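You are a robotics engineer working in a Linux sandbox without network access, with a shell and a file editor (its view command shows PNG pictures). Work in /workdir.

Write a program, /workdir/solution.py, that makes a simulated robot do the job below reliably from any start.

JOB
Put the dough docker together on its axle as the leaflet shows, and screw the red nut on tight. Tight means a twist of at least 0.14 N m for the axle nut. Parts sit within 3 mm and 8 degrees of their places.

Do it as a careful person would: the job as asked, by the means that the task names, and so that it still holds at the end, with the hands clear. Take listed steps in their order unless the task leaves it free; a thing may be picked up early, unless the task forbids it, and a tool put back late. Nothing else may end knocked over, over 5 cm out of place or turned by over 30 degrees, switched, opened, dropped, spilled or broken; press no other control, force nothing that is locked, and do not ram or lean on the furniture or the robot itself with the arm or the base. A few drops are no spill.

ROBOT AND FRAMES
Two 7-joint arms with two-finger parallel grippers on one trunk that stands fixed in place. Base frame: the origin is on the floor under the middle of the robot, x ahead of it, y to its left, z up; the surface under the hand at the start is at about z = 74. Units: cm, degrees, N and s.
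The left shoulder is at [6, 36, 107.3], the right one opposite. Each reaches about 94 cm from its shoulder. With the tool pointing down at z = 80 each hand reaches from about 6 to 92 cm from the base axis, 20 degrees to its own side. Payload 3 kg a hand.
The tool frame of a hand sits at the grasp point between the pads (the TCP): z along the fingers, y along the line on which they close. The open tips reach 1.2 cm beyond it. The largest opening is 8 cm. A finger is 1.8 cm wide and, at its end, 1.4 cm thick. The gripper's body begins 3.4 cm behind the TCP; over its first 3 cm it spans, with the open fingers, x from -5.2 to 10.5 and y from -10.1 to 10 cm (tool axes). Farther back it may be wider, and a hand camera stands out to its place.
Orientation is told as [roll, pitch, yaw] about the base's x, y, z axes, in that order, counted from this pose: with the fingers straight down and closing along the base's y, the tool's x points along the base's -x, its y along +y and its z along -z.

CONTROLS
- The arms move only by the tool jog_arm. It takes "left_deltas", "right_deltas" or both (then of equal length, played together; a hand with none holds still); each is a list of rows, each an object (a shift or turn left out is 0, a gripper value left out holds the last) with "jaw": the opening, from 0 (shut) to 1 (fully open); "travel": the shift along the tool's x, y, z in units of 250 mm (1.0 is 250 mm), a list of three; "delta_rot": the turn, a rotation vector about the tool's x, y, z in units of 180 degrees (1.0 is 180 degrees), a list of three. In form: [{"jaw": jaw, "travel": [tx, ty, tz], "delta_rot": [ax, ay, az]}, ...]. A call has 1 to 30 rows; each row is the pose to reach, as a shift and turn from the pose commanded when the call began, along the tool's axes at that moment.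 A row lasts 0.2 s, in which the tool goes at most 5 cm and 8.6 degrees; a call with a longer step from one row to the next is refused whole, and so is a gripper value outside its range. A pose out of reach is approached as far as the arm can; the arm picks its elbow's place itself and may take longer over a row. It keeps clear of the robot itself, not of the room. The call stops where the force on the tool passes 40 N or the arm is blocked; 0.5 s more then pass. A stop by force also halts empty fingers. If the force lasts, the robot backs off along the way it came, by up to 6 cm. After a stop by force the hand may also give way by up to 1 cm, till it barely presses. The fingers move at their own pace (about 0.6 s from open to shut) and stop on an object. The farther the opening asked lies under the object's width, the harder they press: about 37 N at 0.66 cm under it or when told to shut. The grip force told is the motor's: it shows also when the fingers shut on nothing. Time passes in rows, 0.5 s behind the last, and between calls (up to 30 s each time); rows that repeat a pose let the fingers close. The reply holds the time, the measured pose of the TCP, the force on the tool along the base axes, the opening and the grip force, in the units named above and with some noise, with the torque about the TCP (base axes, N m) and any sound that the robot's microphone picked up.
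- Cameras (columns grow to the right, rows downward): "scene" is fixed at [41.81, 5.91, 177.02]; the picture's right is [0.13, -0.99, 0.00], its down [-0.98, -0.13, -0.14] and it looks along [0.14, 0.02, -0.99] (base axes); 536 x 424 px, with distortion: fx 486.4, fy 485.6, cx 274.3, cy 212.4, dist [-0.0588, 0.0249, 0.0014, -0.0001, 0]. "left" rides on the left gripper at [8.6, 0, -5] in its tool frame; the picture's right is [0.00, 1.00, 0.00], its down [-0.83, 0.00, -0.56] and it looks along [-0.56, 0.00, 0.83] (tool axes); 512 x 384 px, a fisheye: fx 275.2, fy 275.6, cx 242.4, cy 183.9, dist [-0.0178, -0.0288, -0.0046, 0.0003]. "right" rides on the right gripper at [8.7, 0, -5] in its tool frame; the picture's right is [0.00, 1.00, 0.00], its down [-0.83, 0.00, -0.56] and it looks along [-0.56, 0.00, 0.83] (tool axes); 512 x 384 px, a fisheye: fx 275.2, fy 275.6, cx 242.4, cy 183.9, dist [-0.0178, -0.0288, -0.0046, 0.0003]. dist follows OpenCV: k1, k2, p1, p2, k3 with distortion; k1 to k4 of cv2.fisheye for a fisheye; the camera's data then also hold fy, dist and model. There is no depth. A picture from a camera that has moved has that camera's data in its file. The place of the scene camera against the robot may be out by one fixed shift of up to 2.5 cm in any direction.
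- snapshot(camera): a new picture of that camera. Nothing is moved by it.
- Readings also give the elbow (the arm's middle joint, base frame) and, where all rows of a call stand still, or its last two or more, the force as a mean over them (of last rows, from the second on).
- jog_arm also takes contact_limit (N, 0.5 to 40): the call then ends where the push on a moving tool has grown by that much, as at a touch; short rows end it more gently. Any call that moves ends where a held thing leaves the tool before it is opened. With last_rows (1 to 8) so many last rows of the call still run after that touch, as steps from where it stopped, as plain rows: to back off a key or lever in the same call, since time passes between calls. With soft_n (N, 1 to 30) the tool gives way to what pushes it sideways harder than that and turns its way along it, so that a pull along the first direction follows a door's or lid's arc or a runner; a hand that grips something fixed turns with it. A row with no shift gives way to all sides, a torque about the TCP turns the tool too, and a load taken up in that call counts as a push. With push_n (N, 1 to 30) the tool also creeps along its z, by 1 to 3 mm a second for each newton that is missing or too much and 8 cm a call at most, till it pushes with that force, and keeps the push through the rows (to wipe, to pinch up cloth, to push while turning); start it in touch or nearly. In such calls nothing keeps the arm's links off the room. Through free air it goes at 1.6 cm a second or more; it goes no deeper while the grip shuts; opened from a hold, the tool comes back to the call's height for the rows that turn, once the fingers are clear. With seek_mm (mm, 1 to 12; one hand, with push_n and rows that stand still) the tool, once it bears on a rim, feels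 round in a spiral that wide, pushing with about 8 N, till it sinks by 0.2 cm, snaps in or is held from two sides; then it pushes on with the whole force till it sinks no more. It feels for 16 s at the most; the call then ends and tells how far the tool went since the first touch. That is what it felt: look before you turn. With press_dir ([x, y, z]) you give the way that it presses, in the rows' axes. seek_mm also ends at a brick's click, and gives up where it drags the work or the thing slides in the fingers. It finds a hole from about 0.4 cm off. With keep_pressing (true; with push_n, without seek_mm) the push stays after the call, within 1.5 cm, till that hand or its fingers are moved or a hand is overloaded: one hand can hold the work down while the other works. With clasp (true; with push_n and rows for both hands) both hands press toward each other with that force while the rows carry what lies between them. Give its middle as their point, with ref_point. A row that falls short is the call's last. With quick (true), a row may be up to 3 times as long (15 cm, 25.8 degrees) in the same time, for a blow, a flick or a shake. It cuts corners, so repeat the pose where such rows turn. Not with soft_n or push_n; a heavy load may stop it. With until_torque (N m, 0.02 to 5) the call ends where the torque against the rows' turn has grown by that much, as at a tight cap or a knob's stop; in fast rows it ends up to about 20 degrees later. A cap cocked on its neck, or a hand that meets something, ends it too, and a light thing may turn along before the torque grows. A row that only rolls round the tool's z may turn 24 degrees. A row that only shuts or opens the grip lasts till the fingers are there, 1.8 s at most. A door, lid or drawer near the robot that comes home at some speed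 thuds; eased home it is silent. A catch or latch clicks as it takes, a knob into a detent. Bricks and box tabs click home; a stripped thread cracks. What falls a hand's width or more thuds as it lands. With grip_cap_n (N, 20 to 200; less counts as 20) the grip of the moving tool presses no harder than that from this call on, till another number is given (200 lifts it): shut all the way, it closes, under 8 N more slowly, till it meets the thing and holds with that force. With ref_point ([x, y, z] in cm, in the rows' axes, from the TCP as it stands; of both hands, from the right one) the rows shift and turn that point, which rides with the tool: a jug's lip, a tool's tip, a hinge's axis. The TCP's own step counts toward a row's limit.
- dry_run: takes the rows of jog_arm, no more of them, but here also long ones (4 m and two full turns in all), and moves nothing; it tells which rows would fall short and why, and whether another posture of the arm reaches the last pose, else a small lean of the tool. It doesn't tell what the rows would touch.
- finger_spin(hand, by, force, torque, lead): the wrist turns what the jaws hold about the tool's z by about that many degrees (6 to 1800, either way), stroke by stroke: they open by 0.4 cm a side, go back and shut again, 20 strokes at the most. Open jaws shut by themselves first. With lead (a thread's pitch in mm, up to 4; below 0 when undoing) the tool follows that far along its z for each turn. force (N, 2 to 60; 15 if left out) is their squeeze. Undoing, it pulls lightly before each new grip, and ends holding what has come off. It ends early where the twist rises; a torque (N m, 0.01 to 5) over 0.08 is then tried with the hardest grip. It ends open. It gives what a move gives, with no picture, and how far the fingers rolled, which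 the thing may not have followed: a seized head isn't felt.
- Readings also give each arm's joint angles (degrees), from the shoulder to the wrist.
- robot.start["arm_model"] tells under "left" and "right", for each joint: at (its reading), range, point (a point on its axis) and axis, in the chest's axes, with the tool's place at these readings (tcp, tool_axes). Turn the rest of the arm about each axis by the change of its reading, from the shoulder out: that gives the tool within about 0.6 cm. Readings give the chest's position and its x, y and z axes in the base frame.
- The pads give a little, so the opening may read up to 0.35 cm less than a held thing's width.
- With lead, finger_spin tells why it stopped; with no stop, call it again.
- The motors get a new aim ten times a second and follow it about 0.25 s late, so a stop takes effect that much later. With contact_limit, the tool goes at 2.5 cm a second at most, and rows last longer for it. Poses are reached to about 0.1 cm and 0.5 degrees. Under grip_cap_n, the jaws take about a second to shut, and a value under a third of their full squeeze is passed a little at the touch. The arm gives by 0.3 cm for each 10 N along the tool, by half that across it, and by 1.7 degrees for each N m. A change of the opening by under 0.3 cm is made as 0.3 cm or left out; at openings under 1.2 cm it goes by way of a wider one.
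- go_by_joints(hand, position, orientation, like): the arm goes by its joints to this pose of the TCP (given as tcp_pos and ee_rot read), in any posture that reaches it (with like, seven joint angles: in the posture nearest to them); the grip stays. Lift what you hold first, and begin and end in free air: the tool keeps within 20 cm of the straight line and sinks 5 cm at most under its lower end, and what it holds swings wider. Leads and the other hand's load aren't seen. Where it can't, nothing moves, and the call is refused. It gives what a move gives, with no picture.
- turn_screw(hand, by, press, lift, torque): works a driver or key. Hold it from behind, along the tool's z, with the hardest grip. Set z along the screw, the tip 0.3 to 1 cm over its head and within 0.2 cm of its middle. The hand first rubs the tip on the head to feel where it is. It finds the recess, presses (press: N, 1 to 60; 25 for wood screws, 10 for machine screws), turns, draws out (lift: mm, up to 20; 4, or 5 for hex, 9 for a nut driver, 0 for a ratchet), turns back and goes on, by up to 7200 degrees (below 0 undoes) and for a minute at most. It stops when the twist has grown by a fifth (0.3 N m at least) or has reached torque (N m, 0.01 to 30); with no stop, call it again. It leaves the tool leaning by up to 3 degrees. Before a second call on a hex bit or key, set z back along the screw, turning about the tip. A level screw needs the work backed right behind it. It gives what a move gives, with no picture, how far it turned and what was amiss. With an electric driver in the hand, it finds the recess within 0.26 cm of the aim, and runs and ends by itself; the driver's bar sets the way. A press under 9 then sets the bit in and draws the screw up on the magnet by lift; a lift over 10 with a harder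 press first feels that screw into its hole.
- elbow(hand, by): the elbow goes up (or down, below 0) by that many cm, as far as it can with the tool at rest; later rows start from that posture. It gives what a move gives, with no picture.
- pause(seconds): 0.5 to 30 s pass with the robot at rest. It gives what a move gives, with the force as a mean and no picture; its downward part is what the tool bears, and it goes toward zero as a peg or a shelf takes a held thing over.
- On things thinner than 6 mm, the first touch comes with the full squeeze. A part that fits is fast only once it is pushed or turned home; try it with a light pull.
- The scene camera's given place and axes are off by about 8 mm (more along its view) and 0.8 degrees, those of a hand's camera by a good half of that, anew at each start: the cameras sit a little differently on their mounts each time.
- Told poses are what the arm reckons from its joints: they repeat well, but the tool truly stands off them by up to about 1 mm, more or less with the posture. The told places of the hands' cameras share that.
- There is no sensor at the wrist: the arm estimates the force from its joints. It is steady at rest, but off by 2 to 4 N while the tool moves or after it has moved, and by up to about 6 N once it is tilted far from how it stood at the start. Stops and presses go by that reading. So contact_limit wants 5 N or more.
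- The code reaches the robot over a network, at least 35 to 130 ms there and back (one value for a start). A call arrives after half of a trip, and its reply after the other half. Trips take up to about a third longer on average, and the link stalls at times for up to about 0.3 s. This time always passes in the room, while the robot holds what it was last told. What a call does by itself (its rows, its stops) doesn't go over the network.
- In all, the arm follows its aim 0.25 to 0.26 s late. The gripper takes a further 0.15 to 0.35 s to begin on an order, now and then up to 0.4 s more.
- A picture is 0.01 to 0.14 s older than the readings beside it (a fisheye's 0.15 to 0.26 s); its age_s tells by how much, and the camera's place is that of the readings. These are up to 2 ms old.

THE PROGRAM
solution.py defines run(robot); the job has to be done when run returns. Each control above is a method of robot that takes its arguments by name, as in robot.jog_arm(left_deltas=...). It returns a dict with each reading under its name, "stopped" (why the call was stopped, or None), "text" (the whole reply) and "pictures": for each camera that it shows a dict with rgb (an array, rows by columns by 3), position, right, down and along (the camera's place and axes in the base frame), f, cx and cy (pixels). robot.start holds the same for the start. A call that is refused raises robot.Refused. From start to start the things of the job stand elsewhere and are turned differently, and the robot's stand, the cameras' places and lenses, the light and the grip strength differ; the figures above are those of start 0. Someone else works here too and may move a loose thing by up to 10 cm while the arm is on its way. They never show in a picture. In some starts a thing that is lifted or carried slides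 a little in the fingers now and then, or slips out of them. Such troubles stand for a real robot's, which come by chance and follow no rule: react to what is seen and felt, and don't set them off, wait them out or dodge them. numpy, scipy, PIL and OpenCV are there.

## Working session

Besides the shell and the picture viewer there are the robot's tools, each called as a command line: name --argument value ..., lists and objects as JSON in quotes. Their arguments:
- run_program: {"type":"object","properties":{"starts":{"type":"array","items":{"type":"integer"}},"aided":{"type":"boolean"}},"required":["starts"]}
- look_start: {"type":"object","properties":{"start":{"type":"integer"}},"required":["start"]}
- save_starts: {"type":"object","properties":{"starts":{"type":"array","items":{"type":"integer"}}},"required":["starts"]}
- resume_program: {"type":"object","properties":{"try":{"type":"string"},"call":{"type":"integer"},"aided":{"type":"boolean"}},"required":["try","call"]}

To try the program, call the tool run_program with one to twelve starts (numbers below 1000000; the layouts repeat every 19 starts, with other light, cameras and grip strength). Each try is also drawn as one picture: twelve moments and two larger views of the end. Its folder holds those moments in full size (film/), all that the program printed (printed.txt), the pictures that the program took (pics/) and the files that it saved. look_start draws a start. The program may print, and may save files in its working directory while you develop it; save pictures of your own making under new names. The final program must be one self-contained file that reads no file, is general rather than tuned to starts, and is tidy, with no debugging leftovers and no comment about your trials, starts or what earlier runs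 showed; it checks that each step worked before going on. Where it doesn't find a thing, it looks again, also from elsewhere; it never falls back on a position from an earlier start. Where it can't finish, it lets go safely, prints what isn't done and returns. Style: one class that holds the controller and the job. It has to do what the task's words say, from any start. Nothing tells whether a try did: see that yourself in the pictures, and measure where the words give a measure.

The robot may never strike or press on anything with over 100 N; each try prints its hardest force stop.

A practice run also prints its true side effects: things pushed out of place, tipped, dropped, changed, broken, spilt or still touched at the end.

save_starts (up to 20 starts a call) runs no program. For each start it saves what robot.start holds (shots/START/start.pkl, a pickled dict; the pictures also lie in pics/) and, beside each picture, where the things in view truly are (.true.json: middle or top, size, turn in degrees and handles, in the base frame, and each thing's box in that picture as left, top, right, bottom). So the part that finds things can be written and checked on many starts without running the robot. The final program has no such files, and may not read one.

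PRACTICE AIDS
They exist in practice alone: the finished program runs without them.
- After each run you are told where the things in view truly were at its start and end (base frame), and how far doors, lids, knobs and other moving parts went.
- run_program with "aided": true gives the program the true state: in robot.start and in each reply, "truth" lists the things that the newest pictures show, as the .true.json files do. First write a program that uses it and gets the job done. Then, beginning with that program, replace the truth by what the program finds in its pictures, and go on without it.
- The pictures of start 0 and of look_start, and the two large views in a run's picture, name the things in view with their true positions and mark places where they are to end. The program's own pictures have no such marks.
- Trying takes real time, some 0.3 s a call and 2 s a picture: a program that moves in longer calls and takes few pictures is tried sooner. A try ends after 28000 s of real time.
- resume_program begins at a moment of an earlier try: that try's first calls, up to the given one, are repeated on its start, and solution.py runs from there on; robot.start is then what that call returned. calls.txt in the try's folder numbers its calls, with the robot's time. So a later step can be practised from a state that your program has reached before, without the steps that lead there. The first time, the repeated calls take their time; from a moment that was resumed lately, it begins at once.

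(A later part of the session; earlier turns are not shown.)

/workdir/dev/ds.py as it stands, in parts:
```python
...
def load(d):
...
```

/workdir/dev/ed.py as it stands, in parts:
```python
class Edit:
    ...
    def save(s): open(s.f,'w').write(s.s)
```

run_program --starts '[334,335,336,337,338,339,340,341,342,343,344,345]'

```text
start 334: the program ran to its end; ended at 1167 s after 660 calls; force stops 0; side effects: none; picture: runs/052_start334/film.png
truly, at the start (base frame, cm): end disc middle [78.5, -25.7, 74.4], turned 105.0 degrees; pin wheel middle [76.1, 34.6, 74.6], turned 89.0 degrees; wheel spacer middle [52.2, -2.6, 74.5], turned 132.0 degrees; pin wheel middle [51.5, 4.4, 74.6], turned 51.0 degrees; wheel spacer middle [76.6, -12.1, 74.5], turned 42.0 degrees; pin wheel middle [57.7, -14.6, 74.6], turned 82.0 degrees; wheel spacer middle [77.5, -0.7, 74.5], turned -88.0 degrees; pin wheel middle [65.8, 28.7, 74.6], turned -82.0 degrees; wheel spacer middle [61.0, 11.9, 74.5], turned 92.0 degrees; pin wheel middle [73.2, 21.0, 74.6], turned 162.0 degrees; end disc middle [80.4, 6.8, 74.4], turned -162.0 degrees; axle nut middle [60.8, -0.5, 74.9], turned 96.0 degrees; stone spring middle [60.3, -31.5, 74.8], turned -90.0 degrees; docker frame middle [68.3, -1.4, 82.8], turned -90.0 degrees; bed stone middle [60.3, -38.5, 74.8], turned -90.0 degrees; crank washer middle [67.3, -31.5, 74.2], turned -90.0 degrees
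truly, at the end (base frame, cm): end disc middle [68.3, 6.0, 87.7], turned 61.0 degrees; pin wheel middle [68.3, 6.0, 80.2], turned 102.0 degrees; pin wheel middle [68.3, 6.0, 82.3], turned 105.0 degrees; pin wheel middle [68.3, 6.0, 78.0], turned 46.0 degrees; pin wheel middle [68.3, 6.0, 84.5], turned -79.0 degrees; pin wheel middle [68.3, 6.0, 86.7], turned -166.0 degrees; end disc middle [68.3, 6.0, 77.0], turned -117.0 degrees; axle nut middle [68.3, 6.0, 89.1], turned -88.0 degrees; stone spring middle [60.3, -31.5, 74.8], turned -90.0 degrees; bed stone middle [60.3, -38.5, 74.8], turned -90.0 degrees; stone casing middle [68.8, -38.5, 76.6], turned -90.0 degrees; cork pad middle [60.3, -46.5, 74.4], turned -90.0 degrees; crank washer middle [67.3, -31.5, 74.2], turned -90.0 degrees; runner stone middle [68.3, -47.2, 75.0], turned -90.0 degrees; crank nut middle [75.3, -31.0, 74.9], turned -90.0 degrees

start 335: the program ran to its end; ended at 1055 s after 612 calls; force stops 0; side effects: none; picture: runs/052_start335/film.png
truly, at the start (base frame, cm): end disc middle [59.3, 35.9, 74.4], turned -1.0 degrees; pin wheel middle [45.5, 19.6, 74.6], turned -144.0 degrees; wheel spacer middle [44.4, 2.4, 74.5], turned -124.0 degrees; pin wheel middle [77.3, 16.1, 74.6], turned -153.0 degrees; wheel spacer middle [67.4, -16.1, 74.5], turned 48.0 degrees; pin wheel middle [55.6, -5.5, 74.6], turned -73.0 degrees; wheel spacer middle [68.2, -9.9, 74.5], turned -57.0 degrees; pin wheel middle [70.1, 28.8, 74.6], turned -6.0 degrees; wheel spacer middle [73.1, -5.3, 74.5], turned -95.0 degrees; pin wheel middle [59.4, 23.0, 74.6], turned -139.0 degrees; end disc middle [71.1, -0.3, 74.4], turned 2.0 degrees; axle nut middle [69.4, 15.8, 74.9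], turned -35.0 degrees; docker frame middle [63.3, 3.7, 82.8], turned -90.0 degrees; stone spring middle [55.3, -26.5, 74.8], turned -90.0 degrees; crank washer middle [62.3, -26.5, 74.2], turned -90.0 degrees; stone casing middle [63.8, -33.5, 76.6], turned -90.0 degrees
truly, at the end (base frame, cm): end disc middle [63.3, 11.0, 77.0], turned 0.0 degrees; pin wheel middle [63.3, 11.0, 84.5], turned -104.0 degrees; pin wheel middle [63.3, 11.0, 80.2], turned -135.0 degrees; wheel spacer middle [63.3, 11.0, 85.6], turned -32.0 degrees; pin wheel middle [63.3, 11.0, 86.7], turned -135.0 degrees; wheel spacer middle [63.3, 11.0, 83.4], turned -146.0 degrees; pin wheel middle [63.3, 11.0, 78.0], turned 16.0 degrees; pin wheel middle [63.3, 11.0, 82.3], turned -104.0 degrees; end disc middle [63.3, 11.0, 87.7], turned -168.0 degrees; axle nut middle [63.3, 11.0, 89.1], turned -24.0 degrees; stone casing middle [63.8, -33.5, 76.6], turned -90.0 degrees; bed stone middle [55.3, -33.5, 74.8], turned -90.0 degrees; stone spring middle [55.3, -26.5, 74.8], turned -90.0 degrees; cork pad middle [55.3, -41.5, 74.4], turned -90.0 degrees; runner stone middle [63.3, -42.2, 75.0], turned -90.0 degrees; crank washer middle [62.3, -26.5, 74.2], turned -90.0 degrees

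start 336: the program ran to its end; ended at 1229 s after 761 calls; force stops 0; side effects: none; picture: runs/052_start336/film.png
truly, at the start (base frame, cm): end disc middle [57.2, -5.1, 74.4], turned -72.0 degrees; pin wheel middle [49.0, -20.4, 74.6], turned 21.0 degrees; wheel spacer middle [73.7, -12.0, 74.5], turned 47.0 degrees; pin wheel middle [64.6, 22.1, 74.6], turned -112.0 degrees; wheel spacer middle [55.7, -16.7, 74.5], turned -155.0 degrees; pin wheel middle [47.1, 7.9, 74.6], turned 177.0 degrees; wheel spacer middle [57.5, -11.8, 74.5], turned 15.0 degrees; pin wheel middle [72.7, 37.1, 74.6], turned 38.0 degrees; wheel spacer middle [76.0, 12.0, 74.5], turned -138.0 degrees; pin wheel middle [51.0, -0.7, 74.6], turned -86.0 degrees; end disc middle [71.3, -5.7, 74.4], turned 36.0 degrees; axle nut middle [69.8, -19.8, 74.9], turned -80.0 degrees; docker frame middle [63.3, -1.3, 82.8], turned -90.0 degrees; stone spring middle [55.3, -31.5, 74.8], turned -90.0 degrees; crank washer middle [62.3, -31.5, 74.2], turned -90.0 degrees; crank nut middle [70.3, -31.0, 74.9], turned -90.0 degrees
truly, at the end (base frame, cm): end disc middle [63.3, 6.0, 77.0], turned -47.0 degrees; pin wheel middle [63.3, 6.0, 86.7], turned 104.0 degrees; pin wheel middle [63.3, 6.0, 82.3], turned -77.0 degrees; pin wheel middle [63.3, 6.0, 80.2], turned -135.0 degrees; pin wheel middle [63.3, 6.0, 78.0], turned 54.0 degrees; pin wheel middle [63.3, 6.0, 84.5], turned -105.0 degrees; end disc middle [63.3, 6.0, 87.7], turned -25.0 degrees; axle nut middle [63.3, 6.0, 89.1], turned -143.0 degrees; stone casing middle [63.8, -38.5, 76.6], turned -90.0 degrees; stone spring middle [55.3, -31.5, 74.8], turned -90.0 degrees; bed stone middle [55.3, -38.5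, 74.8], turned -90.0 degrees; crank washer middle [62.3, -31.5, 74.2], turned -90.0 degrees; cork pad middle [55.3, -46.5, 74.4], turned -90.0 degrees; runner stone middle [63.3, -47.2, 75.0], turned -90.0 degrees; crank nut middle [70.3, -31.0, 74.9], turned -90.0 degrees; crank grip middle [77.8, -32.5, 75.9], turned -90.0 degrees

start 337: the program ran to its end; ended at 1090 s after 610 calls; force stops 0; side effects: none; picture: runs/052_start337/film.png
truly, at the start (base frame, cm): end disc middle [53.4, -11.1, 74.4], turned 125.0 degrees; pin wheel middle [59.7, 4.5, 74.6], turned -133.0 degrees; wheel spacer middle [69.5, -13.9, 74.5], turned 69.0 degrees; pin wheel middle [50.0, 20.0, 74.6], turned -21.0 degrees; wheel spacer middle [64.9, -23.7, 74.5], turned 11.0 degrees; pin wheel middle [80.4, -17.0, 74.6], turned -28.0 degrees; wheel spacer middle [77.7, -8.3, 74.5], turned 134.0 degrees; pin wheel middle [49.1, 7.5, 74.6], turned -130.0 degrees; wheel spacer middle [67.3, -18.7, 74.5], turned 110.0 degrees; pin wheel middle [83.9, -6.8, 74.6], turned 164.0 degrees; end disc middle [83.2, 30.5, 74.4], turned 140.0 degrees; axle nut middle [76.2, 10.5, 74.9], turned 3.0 degrees; stone spring middle [60.3, -31.5, 74.8], turned -90.0 degrees; docker frame middle [68.3, -1.3, 82.8], turned -90.0 degrees; stone casing middle [68.8, -38.5, 76.6], turned -90.0 degrees; crank washer middle [67.3, -31.5, 74.2], turned -90.0 degrees
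truly, at the end (base frame, cm): end disc middle [68.3, 6.0, 77.0], turned 86.0 degrees; pin wheel middle [68.3, 6.0, 84.5], turned -103.0 degrees; pin wheel middle [68.3, 6.0, 80.2], turned 12.0 degrees; pin wheel middle [68.3, 6.0, 78.0], turned -45.0 degrees; pin wheel middle [68.3, 6.0, 82.3], turned -14.0 degrees; pin wheel middle [68.3, 6.0, 86.7], turned 75.0 degrees; end disc middle [68.3, 6.0, 87.7], turned 153.0 degrees; axle nut middle [68.3, 6.0, 89.1], turned 13.0 degrees; stone spring middle [60.3, -31.5, 74.8], turned -90.0 degrees; bed stone middle [60.3, -38.5, 74.8], turned -90.0 degrees; stone casing middle [68.8, -38.5, 76.6], turned -90.0 degrees; cork pad middle [60.3, -46.5, 74.4], turned -90.0 degrees; crank washer middle [67.3, -31.5, 74.2], turned -90.0 degrees; runner stone middle [68.3, -47.2, 75.0], turned -90.0 degrees; crank nut middle [75.3, -31.0, 74.9], turned -90.0 degrees

start 338: the program ran to its end; ended at 1079 s after 627 calls; force stops 0; side effects: none; picture: runs/052_start338/film.png
truly, at the start (base frame, cm): end disc middle [74.3, -3.0, 74.4], turned -42.0 degrees; pin wheel middle [70.1, 13.1, 74.6], turned 126.0 degrees; wheel spacer middle [56.7, 21.5, 74.5], turned 39.0 degrees; pin wheel middle [65.4, 44.4, 74.6], turned 5.0 degrees; wheel spacer middle [45.5, -11.7, 74.5], turned 96.0 degrees; pin wheel middle [36.7, 20.0, 74.6], turned 173.0 degrees; wheel spacer middle [53.6, 2.4, 74.5], turned 89.0 degrees; pin wheel middle [58.4, 32.4, 74.6], turned -96.0 degrees; wheel spacer middle [71.5, 6.0, 74.5], turned 35.0 degrees; pin wheel middle [71.1, 25.3, 74.6], turned -102.0 degrees; end disc middle [51.4, 19.6, 74.4], turned -15.0 degrees; axle nut middle [45.5, -4.9, 74.9], turned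 166.0 degrees; docker frame middle [63.3, 3.7, 82.8], turned -90.0 degrees; crank nut middle [70.3, -26.0, 74.9], turned -90.0 degrees; crank washer middle [62.3, -26.5, 74.2], turned -90.0 degrees; stone casing middle [63.8, -33.5, 76.6], turned -90.0 degrees
truly, at the end (base frame, cm): end disc middle [63.3, 11.0, 87.7], turned -77.0 degrees; pin wheel middle [63.3, 11.0, 86.7], turned -165.0 degrees; pin wheel middle [63.3, 11.0, 84.5], turned 15.0 degrees; pin wheel middle [63.3, 11.0, 78.0], turned -134.0 degrees; wheel spacer middle [63.3, 11.0, 83.4], turned 69.0 degrees; pin wheel middle [63.3, 11.0, 80.2], turned -75.0 degrees; wheel spacer middle [63.3, 11.0, 85.6], turned -177.0 degrees; pin wheel middle [63.3, 11.0, 82.3], turned -75.0 degrees; end disc middle [63.3, 11.0, 77.0], turned 15.0 degrees; axle nut middle [63.3, 11.0, 89.1], turned 116.0 degrees; stone casing middle [63.8, -33.5, 76.6], turned -90.0 degrees; bed stone middle [55.3, -33.5, 74.8], turned -90.0 degrees; cork pad middle [55.3, -41.5, 74.4], turned -90.0 degrees; stone spring middle [55.3, -26.5, 74.8], turned -90.0 degrees; runner stone middle [63.3, -42.2, 75.0], turned -90.0 degrees; crank washer middle [62.3, -26.5, 74.2], turned -90.0 degrees

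start 339: the program ran to its end; ended at 1063 s after 610 calls; force stops 0; side effects: none; picture: runs/052_start339/film.png
truly, at the start (base frame, cm): end disc middle [71.1, 15.9, 74.4], turned -110.0 degrees; pin wheel middle [45.9, 7.9, 74.6], turned 166.0 degrees; wheel spacer middle [73.4, -4.9, 74.5], turned -16.0 degrees; pin wheel middle [61.7, 9.4, 74.6], turned -40.0 degrees; wheel spacer middle [59.6, -29.2, 74.5], turned -19.0 degrees; pin wheel middle [57.8, 28.8, 74.6], turned -175.0 degrees; wheel spacer middle [42.6, -9.5, 74.5], turned -120.0 degrees; pin wheel middle [70.5, -16.1, 74.6], turned 58.0 degrees; wheel spacer middle [62.6, -21.3, 74.5], turned -98.0 degrees; pin wheel middle [74.5, 25.9, 74.6], turned 133.0 degrees; end disc middle [70.1, 35.1, 74.4], turned 161.0 degrees; axle nut middle [53.6, -3.6, 74.9], turned 139.0 degrees; docker frame middle [63.3, -6.3, 82.8], turned -90.0 degrees; crank nut middle [70.3, -36.0, 74.9], turned -90.0 degrees; crank washer middle [62.3, -36.5, 74.2], turned -90.0 degrees; stone casing middle [63.8, -43.5, 76.6], turned -90.0 degrees
truly, at the end (base frame, cm): end disc middle [63.3, 1.0, 87.7], turned -78.0 degrees; pin wheel middle [63.3, 1.0, 78.0], turned 103.0 degrees; pin wheel middle [63.3, 1.0, 84.5], turned -105.0 degrees; pin wheel middle [63.3, 1.0, 80.2], turned -164.0 degrees; pin wheel middle [63.3, 1.0, 86.7], turned -165.0 degrees; pin wheel middle [63.3, 1.0, 82.3], turned 166.0 degrees; end disc middle [63.3, 1.0, 77.0], turned 170.0 degrees; axle nut middle [63.3, 1.0, 89.1], turned 159.0 degrees; stone spring middle [55.3, -36.5, 74.8], turned -90.0 degrees; stone casing middle [63.8, -43.5, 76.6], turned -90.0 degrees; bed stone middle [55.3, -43.5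, 74.8], turned -90.0 degrees; crank washer middle [62.3, -36.5, 74.2], turned -90.0 degrees; crank nut middle [70.3, -36.0, 74.9], turned -90.0 degrees; cork pad middle [55.3, -51.5, 74.4], turned -90.0 degrees; docker frame middle [63.3, -6.4, 82.8], turned -90.0 degrees; runner stone middle [63.3, -52.2, 75.0], turned -90.0 degrees

start 340: the program ran to its end; ended at 954 s after 531 calls; force stops 0; side effects: none; picture: runs/052_start340/film.png
truly, at the start (base frame, cm): end disc middle [65.3, 17.9, 74.4], turned -137.0 degrees; pin wheel middle [62.6, 26.0, 74.6], turned 105.0 degrees; wheel spacer middle [54.7, 1.9, 74.5], turned 11.0 degrees; pin wheel middle [35.1, 10.9, 74.6], turned -175.0 degrees; pin wheel middle [53.9, 23.9, 74.6], turned 171.0 degrees; wheel spacer middle [44.0, 4.0, 74.5], turned -158.0 degrees; pin wheel middle [60.9, 36.4, 74.6], turned -38.0 degrees; wheel spacer middle [68.5, -17.1, 74.5], turned 34.0 degrees; pin wheel middle [74.9, 31.6, 74.6], turned 154.0 degrees; end disc middle [74.4, -12.6, 74.4], turned -73.0 degrees; axle nut middle [76.0, 3.4, 74.9], turned 40.0 degrees; docker frame middle [63.3, -1.3, 82.8], turned -90.0 degrees; stone spring middle [55.3, -31.5, 74.8], turned -90.0 degrees; crank washer middle [62.3, -31.5, 74.2], turned -90.0 degrees; crank nut middle [70.3, -31.0, 74.9], turned -90.0 degrees; stone casing middle [63.8, -38.5, 76.6], turned -90.0 degrees
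truly, at the end (base frame, cm): end disc middle [63.3, 6.0, 87.7], turned -85.0 degrees; pin wheel middle [63.3, 5.9, 82.3], turned 135.0 degrees; wheel spacer middle [63.3, 6.0, 85.6], turned 11.0 degrees; pin wheel middle [63.3, 5.9, 84.5], turned 105.0 degrees; wheel spacer middle [63.3, 6.0, 83.4], turned -112.0 degrees; pin wheel middle [63.3, 6.0, 78.0], turned -158.0 degrees; pin wheel middle [63.3, 5.9, 86.7], turned -13.0 degrees; pin wheel middle [63.3, 6.0, 80.2], turned 165.0 degrees; end disc middle [63.3, 6.0, 77.0], turned -94.0 degrees; axle nut middle [63.3, 6.0, 89.1], turned 81.0 degrees; stone casing middle [63.8, -38.5, 76.6], turned -90.0 degrees; stone spring middle [55.3, -31.5, 74.8], turned -90.0 degrees; bed stone middle [55.3, -38.5, 74.8], turned -90.0 degrees; crank washer middle [62.3, -31.5, 74.2], turned -90.0 degrees; cork pad middle [55.3, -46.5, 74.4], turned -90.0 degrees; runner stone middle [63.3, -47.2, 75.0], turned -90.0 degrees

start 341: the program ran to its end; ended at 1143 s after 652 calls; force stops 0; side effects: none; picture: runs/052_start341/film.png
truly, at the start (base frame, cm): end disc middle [54.4, 0.1, 74.4], turned 132.0 degrees; pin wheel middle [56.5, -21.2, 74.6], turned -96.0 degrees; wheel spacer middle [71.4, -13.7, 74.5], turned 50.0 degrees; pin wheel middle [46.3, 6.0, 74.6], turned 177.0 degrees; wheel spacer middle [70.5, -5.1, 74.5], turned 156.0 degrees; pin wheel middle [69.5, 19.0, 74.6], turned -169.0 degrees; wheel spacer middle [47.2, -10.2, 74.5], turned -66.0 degrees; pin wheel middle [56.5, 24.3, 74.6], turned 160.0 degrees; wheel spacer middle [49.7, -26.8, 74.5], turned 45.0 degrees; pin wheel middle [77.1, 8.2, 74.6], turned 141.0 degrees; end disc middle [77.8, 23.5,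 74.4], turned 151.0 degrees; axle nut middle [52.3, -12.8, 74.9], turned 21.0 degrees; docker frame middle [63.3, -6.3, 82.8], turned -90.0 degrees; stone spring middle [55.3, -36.5, 74.8], turned -90.0 degrees; crank washer middle [62.3, -36.5, 74.2], turned -90.0 degrees; bed stone middle [55.3, -43.5, 74.8], turned -90.0 degrees
truly, at the end (base frame, cm): end disc middle [63.3, 1.0, 77.0], turned 140.0 degrees; pin wheel middle [63.3, 1.0, 86.7], turned -134.0 degrees; pin wheel middle [63.3, 1.0, 78.0], turned -135.0 degrees; pin wheel middle [63.3, 1.0, 82.3], turned -135.0 degrees; pin wheel middle [63.3, 1.0, 84.5], turned -165.0 degrees; pin wheel middle [63.3, 1.0, 80.2], turned 167.0 degrees; end disc middle [63.3, 1.0, 87.7], turned 119.0 degrees; axle nut middle [63.3, 1.0, 89.1], turned -18.0 degrees; stone spring middle [55.3, -36.5, 74.8], turned -90.0 degrees; stone casing middle [63.8, -43.5, 76.6], turned -90.0 degrees; bed stone middle [55.3, -43.5, 74.8], turned -90.0 degrees; crank washer middle [62.3, -36.5, 74.2], turned -90.0 degrees; crank nut middle [70.3, -36.0, 74.9], turned -90.0 degrees; cork pad middle [55.3, -51.5, 74.4], turned -90.0 degrees; docker frame middle [63.3, -6.4, 82.8], turned -90.0 degrees; runner stone middle [63.3, -52.2, 75.0], turned -90.0 degrees

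start 342: the program ran to its end; ended at 1012 s after 608 calls; force stops 0; side effects: none; picture: runs/052_start342/film.png
truly, at the start (base frame, cm): end disc middle [69.5, 10.7, 74.4], turned -173.0 degrees; pin wheel middle [51.6, -20.1, 74.6], turned -120.0 degrees; wheel spacer middle [56.2, 12.1, 74.5], turned 8.0 degrees; pin wheel middle [49.7, 29.7, 74.6], turned -41.0 degrees; wheel spacer middle [57.5, 8.5, 74.5], turned 13.0 degrees; pin wheel middle [49.8, 11.4, 74.6], turned 67.0 degrees; wheel spacer middle [54.3, -7.0, 74.5], turned -157.0 degrees; pin wheel middle [61.1, 17.9, 74.6], turned 85.0 degrees; wheel spacer middle [74.3, -6.7, 74.5], turned -58.0 degrees; pin wheel middle [73.1, 2.0, 74.6], turned 48.0 degrees; end disc middle [72.9, 30.1, 74.4], turned -106.0 degrees; axle nut middle [53.2, -11.2, 74.9], turned -172.0 degrees; docker frame middle [63.3, -6.3, 82.8], turned -90.0 degrees; stone spring middle [55.3, -36.5, 74.8], turned -90.0 degrees; crank washer middle [62.3, -36.5, 74.2], turned -90.0 degrees; bed stone middle [55.3, -43.5, 74.8], turned -90.0 degrees
truly, at the end (base frame, cm): end disc middle [63.3, 1.0, 87.7], turned -101.0 degrees; pin wheel middle [63.3, 1.0, 82.3], turned -135.0 degrees; pin wheel middle [63.3, 1.0, 84.5], turned -45.0 degrees; pin wheel middle [63.3, 1.0, 78.0], turned 106.0 degrees; pin wheel middle [63.3, 1.0, 86.7], turned 166.0 degrees; wheel spacer middle [63.3, 1.0, 85.6], turned 153.0 degrees; pin wheel middle [63.3, 1.0, 80.2], turned 75.0 degrees; end disc middle [63.3, 1.0, 77.0], turned -84.0 degrees; axle nut middle [63.3, 1.0, 89.1], turned 149.0 degrees; stone spring middle [55.3, -36.5, 74.8], turned -90.0 degrees; stone casing middle [63.8, -43.5, 76.6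], turned -90.0 degrees; bed stone middle [55.3, -43.5, 74.8], turned -90.0 degrees; crank washer middle [62.3, -36.5, 74.2], turned -90.0 degrees; crank nut middle [70.3, -36.0, 74.9], turned -90.0 degrees; cork pad middle [55.3, -51.5, 74.4], turned -90.0 degrees; runner stone middle [63.3, -52.2, 75.0], turned -90.0 degrees

start 343: the program ran to its end; ended at 1015 s after 577 calls; force stops 0; side effects: none; picture: runs/052_start343/film.png
truly, at the start (base frame, cm): end disc middle [43.6, -0.9, 74.4], turned -177.0 degrees; pin wheel middle [60.7, 32.2, 74.6], turned -173.0 degrees; wheel spacer middle [71.6, -17.1, 74.5], turned 122.0 degrees; pin wheel middle [65.8, 9.7, 74.6], turned 141.0 degrees; wheel spacer middle [68.9, -2.0, 74.5], turned 13.0 degrees; pin wheel middle [46.6, 14.2, 74.6], turned 87.0 degrees; wheel spacer middle [76.4, -9.2, 74.5], turned 68.0 degrees; pin wheel middle [50.7, -8.6, 74.6], turned -10.0 degrees; wheel spacer middle [57.1, -25.3, 74.5], turned -80.0 degrees; pin wheel middle [75.9, 7.0, 74.6], turned 2.0 degrees; end disc middle [63.8, 20.2, 74.4], turned 73.0 degrees; axle nut middle [54.5, 9.6, 74.9], turned -41.0 degrees; docker frame middle [63.3, -6.4, 82.8], turned -90.0 degrees; stone spring middle [55.3, -36.5, 74.8], turned -90.0 degrees; crank washer middle [62.3, -36.5, 74.2], turned -90.0 degrees; stone casing middle [63.8, -43.5, 76.6], turned -90.0 degrees
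truly, at the end (base frame, cm): end disc middle [63.3, 1.0, 77.0], turned 120.0 degrees; pin wheel middle [63.3, 1.0, 78.0], turned -165.0 degrees; pin wheel middle [63.3, 1.0, 86.7], turned 105.0 degrees; pin wheel middle [63.3, 1.0, 84.5], turned 136.0 degrees; pin wheel middle [63.3, 1.0, 80.2], turned -45.0 degrees; pin wheel middle [63.3, 1.0, 82.3], turned 15.0 degrees; end disc middle [63.3, 1.0, 87.7], turned 103.0 degrees; axle nut middle [63.3, 1.0, 89.1], turned -1.0 degrees; stone spring middle [55.3, -36.5, 74.8], turned -90.0 degrees; stone casing middle [63.8, -43.5, 76.6], turned -90.0 degrees; bed stone middle [55.3, -43.5, 74.8], turned -90.0 degrees; crank washer middle [62.3, -36.5, 74.2], turned -90.0 degrees; crank nut middle [70.3, -36.0, 74.9], turned -90.0 degrees; cork pad middle [55.3, -51.5, 74.4], turned -90.0 degrees; runner stone middle [63.3, -52.2, 75.0], turned -90.0 degrees; docker frame middle [63.3, -6.3, 82.8], turned -90.0 degrees

start 344: the program ran to its end; ended at 1036 s after 614 calls; force stops 0; side effects: none; picture: runs/052_start344/film.png
truly, at the start (base frame, cm): end disc middle [54.0, 2.4, 74.4], turned -73.0 degrees; pin wheel middle [42.5, 18.9, 74.6], turned -43.0 degrees; wheel spacer middle [52.8, -24.8, 74.5], turned -173.0 degrees; pin wheel middle [49.3, -8.6, 74.6], turned -133.0 degrees; wheel spacer middle [59.4, -2.6, 74.5], turned 132.0 degrees; pin wheel middle [77.8, 2.0, 74.6], turned -173.0 degrees; wheel spacer middle [55.6, -20.6, 74.5], turned -126.0 degrees; pin wheel middle [71.7, 37.5, 74.6], turned 47.0 degrees; wheel spacer middle [84.7, -14.2, 74.5], turned -47.0 degrees; pin wheel middle [68.4, 17.4, 74.6], turned 14.0 degrees; end disc middle [84.2, 13.6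, 74.4], turned 128.0 degrees; axle nut middle [56.8, -11.1, 74.9], turned -178.0 degrees; stone casing middle [68.8, -38.5, 76.6], turned -90.0 degrees; stone spring middle [60.3, -31.5, 74.8], turned -90.0 degrees; bed stone middle [60.3, -38.5, 74.8], turned -90.0 degrees; crank washer middle [67.3, -31.5, 74.2], turned -90.0 degrees
truly, at the end (base frame, cm): end disc middle [68.2, 6.1, 87.7], turned -120.0 degrees; pin wheel middle [68.3, 6.1, 84.5], turned -13.0 degrees; pin wheel middle [68.3, 6.1, 82.3], turned -78.0 degrees; pin wheel middle [68.2, 6.1, 86.7], turned -14.0 degrees; pin wheel middle [68.3, 6.1, 80.2], turned 46.0 degrees; pin wheel middle [68.3, 6.1, 78.0], turned 46.0 degrees; end disc middle [68.3, 6.1, 77.0], turned 150.0 degrees; axle nut middle [68.3, 6.0, 89.1], turned 143.0 degrees; stone spring middle [60.3, -31.5, 74.8], turned -90.0 degrees; bed stone middle [60.3, -38.5, 74.8], turned -90.0 degrees; stone casing middle [68.8, -38.5, 76.6], turned -90.0 degrees; cork pad middle [60.3, -46.5, 74.4], turned -90.0 degrees; crank washer middle [67.3, -31.5, 74.2], turned -90.0 degrees; runner stone middle [68.3, -47.2, 75.0], turned -90.0 degrees; crank nut middle [75.3, -31.0, 74.9], turned -90.0 degrees

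start 345: the program ran to its end; ended at 1027 s after 605 calls; force stops 0; side effects: none; picture: runs/052_start345/film.png
truly, at the start (base frame, cm): end disc middle [43.2, -20.8, 74.4], turned -57.0 degrees; pin wheel middle [49.9, -4.2, 74.6], turned -146.0 degrees; wheel spacer middle [54.0, -24.1, 74.5], turned -134.0 degrees; pin wheel middle [76.7, 0.8, 74.6], turned 164.0 degrees; wheel spacer middle [68.9, -17.8, 74.5], turned 135.0 degrees; pin wheel middle [64.6, 23.7, 74.6], turned 52.0 degrees; wheel spacer middle [55.1, 12.6, 74.5], turned -52.0 degrees; pin wheel middle [54.5, 21.1, 74.6], turned 13.0 degrees; wheel spacer middle [71.5, -23.0, 74.5], turned 13.0 degrees; pin wheel middle [71.7, 14.5, 74.6], turned -155.0 degrees; end disc middle [79.4, 19.1, 74.4], turned -156.0 degrees; axle nut middle [53.5, 5.6, 74.9], turned 173.0 degrees; docker frame middle [63.3, -6.3, 82.8], turned -90.0 degrees; stone spring middle [55.3, -36.5, 74.8], turned -90.0 degrees; crank washer middle [62.3, -36.5, 74.2], turned -90.0 degrees; crank nut middle [70.3, -36.0, 74.9], turned -90.0 degrees
truly, at the end (base frame, cm): end disc middle [63.3, 1.0, 87.7], turned -86.0 degrees; pin wheel middle [63.3, 1.0, 80.2], turned 166.0 degrees; pin wheel middle [63.3, 1.0, 84.5], turned -166.0 degrees; pin wheel middle [63.3, 1.0, 78.0], turned 76.0 degrees; pin wheel middle [63.3, 1.0, 82.3], turned 46.0 degrees; pin wheel middle [63.3, 1.0, 86.7], turned -76.0 degrees; end disc middle [63.3, 1.0, 77.0], turned -136.0 degrees; axle nut middle [63.3, 1.1, 89.1], turned 163.0 degrees; stone spring middle [55.3, -36.5, 74.8], turned -90.0 degrees; stone casing middle [63.8, -43.5, 76.6], turned -90.0 degrees; bed stone middle [55.3, -43.5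, 74.8], turned -90.0 degrees; crank washer middle [62.3, -36.5, 74.2], turned -90.0 degrees; crank nut middle [70.3, -36.0, 74.9], turned -90.0 degrees; cork pad middle [55.3, -51.5, 74.4], turned -90.0 degrees; runner stone middle [63.3, -52.2, 75.0], turned -90.0 degrees; docker frame middle [63.3, -6.3, 82.8], turned -90.0 degrees
```

```bash
cd /workdir; ls runs/052_start336; wc -c runs/052_*/printed.txt; head -5 runs/052_start336/calls.txt | cut -c1-300; grep -n "finger_spin" runs/052_start336/calls.txt | cut -c1-400; cut -d' ' -f1- runs/052_start336/calls.txt | awk '{print length}' | sort -n | tail -3
```

```text
calls.txt
film
film.png
pics
printed.txt
solution.py
0 runs/052_start334/printed.txt
0 runs/052_start335/printed.txt
0 runs/052_start336/printed.txt
0 runs/052_start337/printed.txt
0 runs/052_start338/printed.txt
0 runs/052_start339/printed.txt
0 runs/052_start340/printed.txt
0 runs/052_start341/printed.txt
0 runs/052_start342/printed.txt
0 runs/052_start343/printed.txt
0 runs/052_start344/printed.txt
0 runs/052_start345/printed.txt
0 total
1 1.3 s jog_arm
2 2.5 s jog_arm
3 3.4 s jog_arm
4 4.5 s pause
5 4.5 s snapshot
730:730 1071.7 s finger_spin
732:732 1125.9 s finger_spin
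734:734 1188.9 s finger_spin
736:736 1202.0 s finger_spin
25
25
25
```

View /workdir/runs/052_start336/film.png

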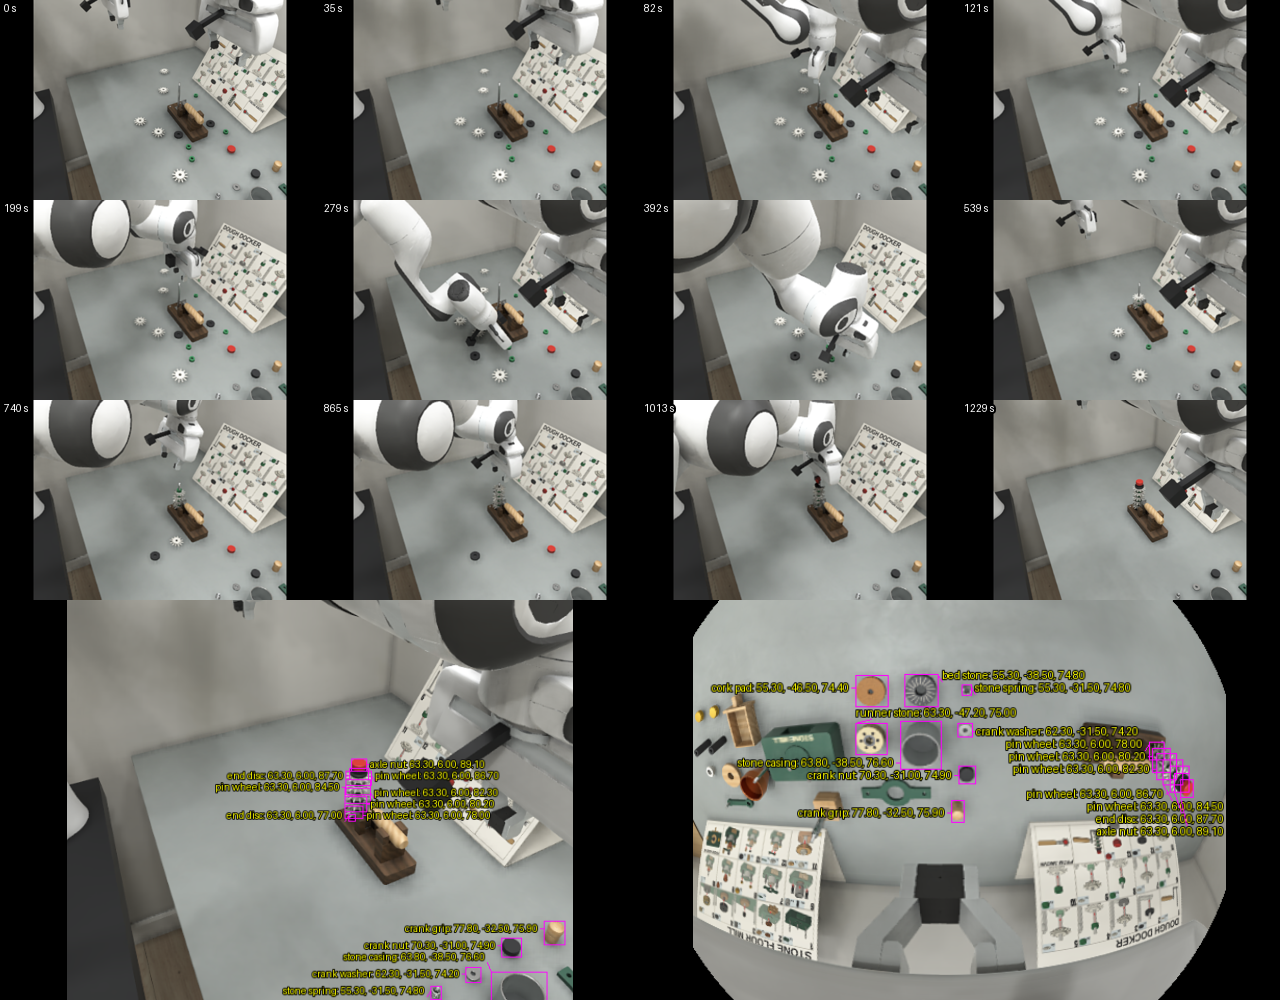

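```bash
cd /workdir && ls runs/052_start336/pics | head -5; ls runs/052_start336/pics | wc -l; f=$(ls runs/052_start336/pics/*.json | sed -n 10p); cat $f | cut -c1-600; for d in runs/052_*; do echo -n "$d spins "; grep finger_spin $d/calls.txt | awk '{printf "%s ", $2}'; echo; done
```

```text
000_left.json
000_left.png
000_right.json
000_right.png
000_scene.json
128
{"position": [64.98, -24.06, 106.32], "right": [-0.0021, 1.0, 0.0012], "down": [0.776, 0.0009, 0.6308], "along": [0.6308, 0.0023, -0.776], "f": 275.2, "cx": 242.4, "cy": 183.9, "fy": 275.6, "dist": [-0.0178, -0.0288, -0.0046, 0.0003], "model": "fisheye", "age_s": 0.206}
runs/052_start334 spins 1008.4 1062.0 1123.7 1137.6 
runs/052_start335 spins 904.2 955.7 1014.5 1027.8 
runs/052_start336 spins 1071.7 1125.9 1188.9 1202.0 
runs/052_start337 spins 932.9 984.7 1046.5 1059.8 
runs/052_start338 spins 925.7 977.2 1036.1 1049.0 
runs/052_start339 spins 906.8 959.2 1019.5 1032.5 
runs/052_start340 spins 805.0 856.5 908.0 921.2 
runs/052_start341 spins 990.3 1043.9 1104.7 1118.4 
runs/052_start342 spins 860.6 912.6 972.5 986.0 
runs/052_start343 spins 861.8 912.4 971.5 984.0 
runs/052_start344 spins 880.4 933.2 994.8 1008.1 
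runs/052_start345 spins 880.4 930.3 981.7 996.3 
```

```bash
cd /workdir && cat > dev/count_slips.py <<'EOF'
import sys, glob, json, numpy as np
for d in sorted(glob.glob(f'runs/{sys.argv[1]}_start*')):
    seq = []
    for f in sorted(glob.glob(d + '/pics/*.json')):
        if 'scene' in f or f.split('/')[-1].startswith('000'): continue
        j = json.load(open(f))
        r, dn, al, p = (np.array(j[k]) for k in ('right', 'down', 'along', 'position'))
        z = -.56 * dn + .83 * al; x = -.83 * dn - .56 * al
        tcp = p - 8.6 * x + 5 * z
        seq.append((f.split('/')[-1][:3], tcp, np.degrees(np.arctan2(-r[0], r[1]))))
    axle = seq[-1][1]
    over = [(i, n, round(yaw)) for i, (n, t, yaw) in enumerate(seq) if np.linalg.norm(t - axle) < 1.2]
    second = [n for i, n, yaw in over if 55 < abs(yaw) < 65]
    first = [n for i, n, yaw in over if abs(yaw) < 4]
    print(d[-3:], 'pictures', len(seq), 'looks at the top', len(first), 'second looks (top not as it should be)', second)
EOF
echo logged; python dev/count_slips.py 051; echo clean; python dev/count_slips.py 052; cmp solution.py dev/main.py && cmp solution.py runs/052_start345/solution.py && echo same
```

```text
logged
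322 pictures 56 looks at the top 26 second looks (top not as it should be) []
323 pictures 73 looks at the top 28 second looks (top not as it should be) ['390', '393', '465', '468']
324 pictures 89 looks at the top 28 second looks (top not as it should be) ['468', '471', '509', '512']
325 pictures 68 looks at the top 27 second looks (top not as it should be) ['484', '487']
326 pictures 54 looks at the top 26 second looks (top not as it should be) []
327 pictures 64 looks at the top 28 second looks (top not as it should be) ['250', '253', '320', '323']
328 pictures 64 looks at the top 26 second looks (top not as it should be) []
329 pictures 54 looks at the top 26 second looks (top not as it should be) []
330 pictures 63 looks at the top 26 second looks (top not as it should be) []
331 pictures 55 looks at the top 26 second looks (top not as it should be) []
332 pictures 56 looks at the top 26 second looks (top not as it should be) []
333 pictures 56 looks at the top 26 second looks (top not as it should be) []
clean
334 pictures 48 looks at the top 14 second looks (top not as it should be) []
335 pictures 44 looks at the top 14 second looks (top not as it should be) []
336 pictures 61 looks at the top 17 second looks (top not as it should be) ['559', '562', '631', '635', '713', '716']
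337 pictures 46 looks at the top 14 second looks (top not as it should be) []
338 pictures 46 looks at the top 14 second looks (top not as it should be) []
339 pictures 47 looks at the top 14 second looks (top not as it should be) []
340 pictures 42 looks at the top 14 second looks (top not as it should be) []
341 pictures 51 looks at the top 14 second looks (top not as it should be) []
342 pictures 47 looks at the top 15 second looks (top not as it should be) ['318', '321']
343 pictures 44 looks at the top 14 second looks (top not as it should be) []
344 pictures 46 looks at the top 14 second looks (top not as it should be) []
345 pictures 46 looks at the top 15 second looks (top not as it should be) ['437', '440']
same
```

```bash
cd /workdir && python - <<'EOF'
import glob, numpy as np
from PIL import Image, ImageDraw
rows=[]
for s,n in ((336,559),(336,631),(336,713),(342,318),(345,437)):
    fs=sorted(f for f in glob.glob(f'runs/052_start{s}/pics/*.png') if 'scene' not in f)
    i=[k for k,f in enumerate(fs) if int(f.split('/')[-1][:3])==n][0]
    row=[]
    for f in (fs[i-2],fs[i-1],fs[i+1],fs[i+2]):
        im=Image.open(f).convert('RGB').resize((320,240)); ImageDraw.Draw(im).text((4,4),f'{s} '+f.split('/')[-1],fill=(255,255,0)); row.append(np.array(im))
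    rows.append(np.hstack(row))
Image.fromarray(np.vstack(rows)).save('tmp/slips.png')
EOF
```

```text
(no output)
```

View /workdir/tmp/slips.png

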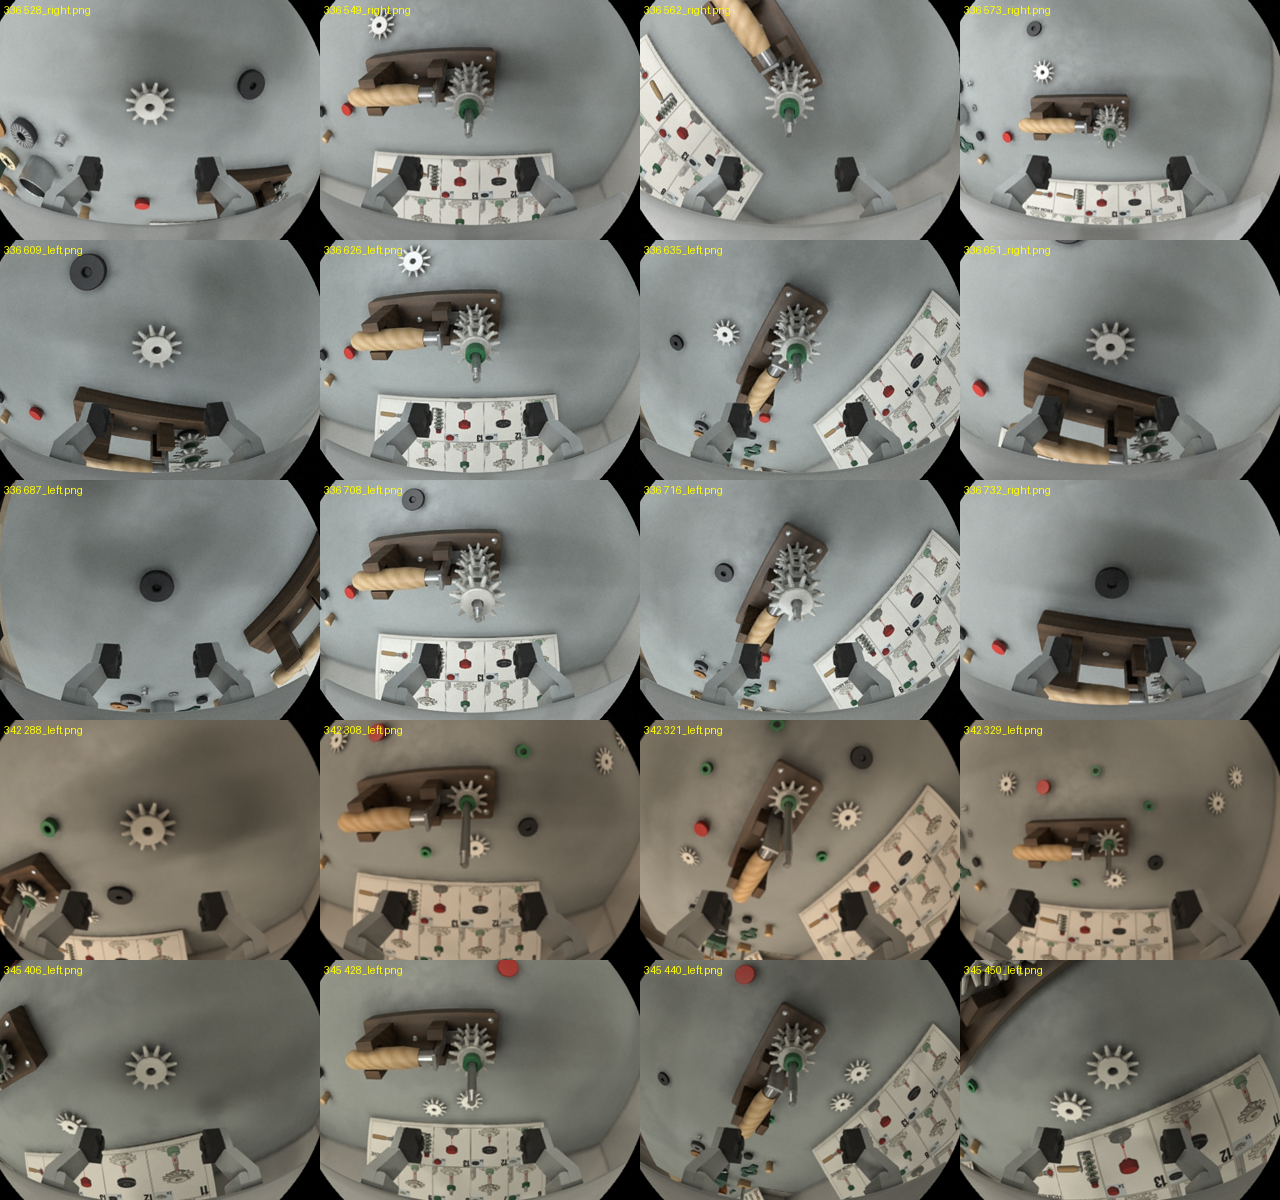

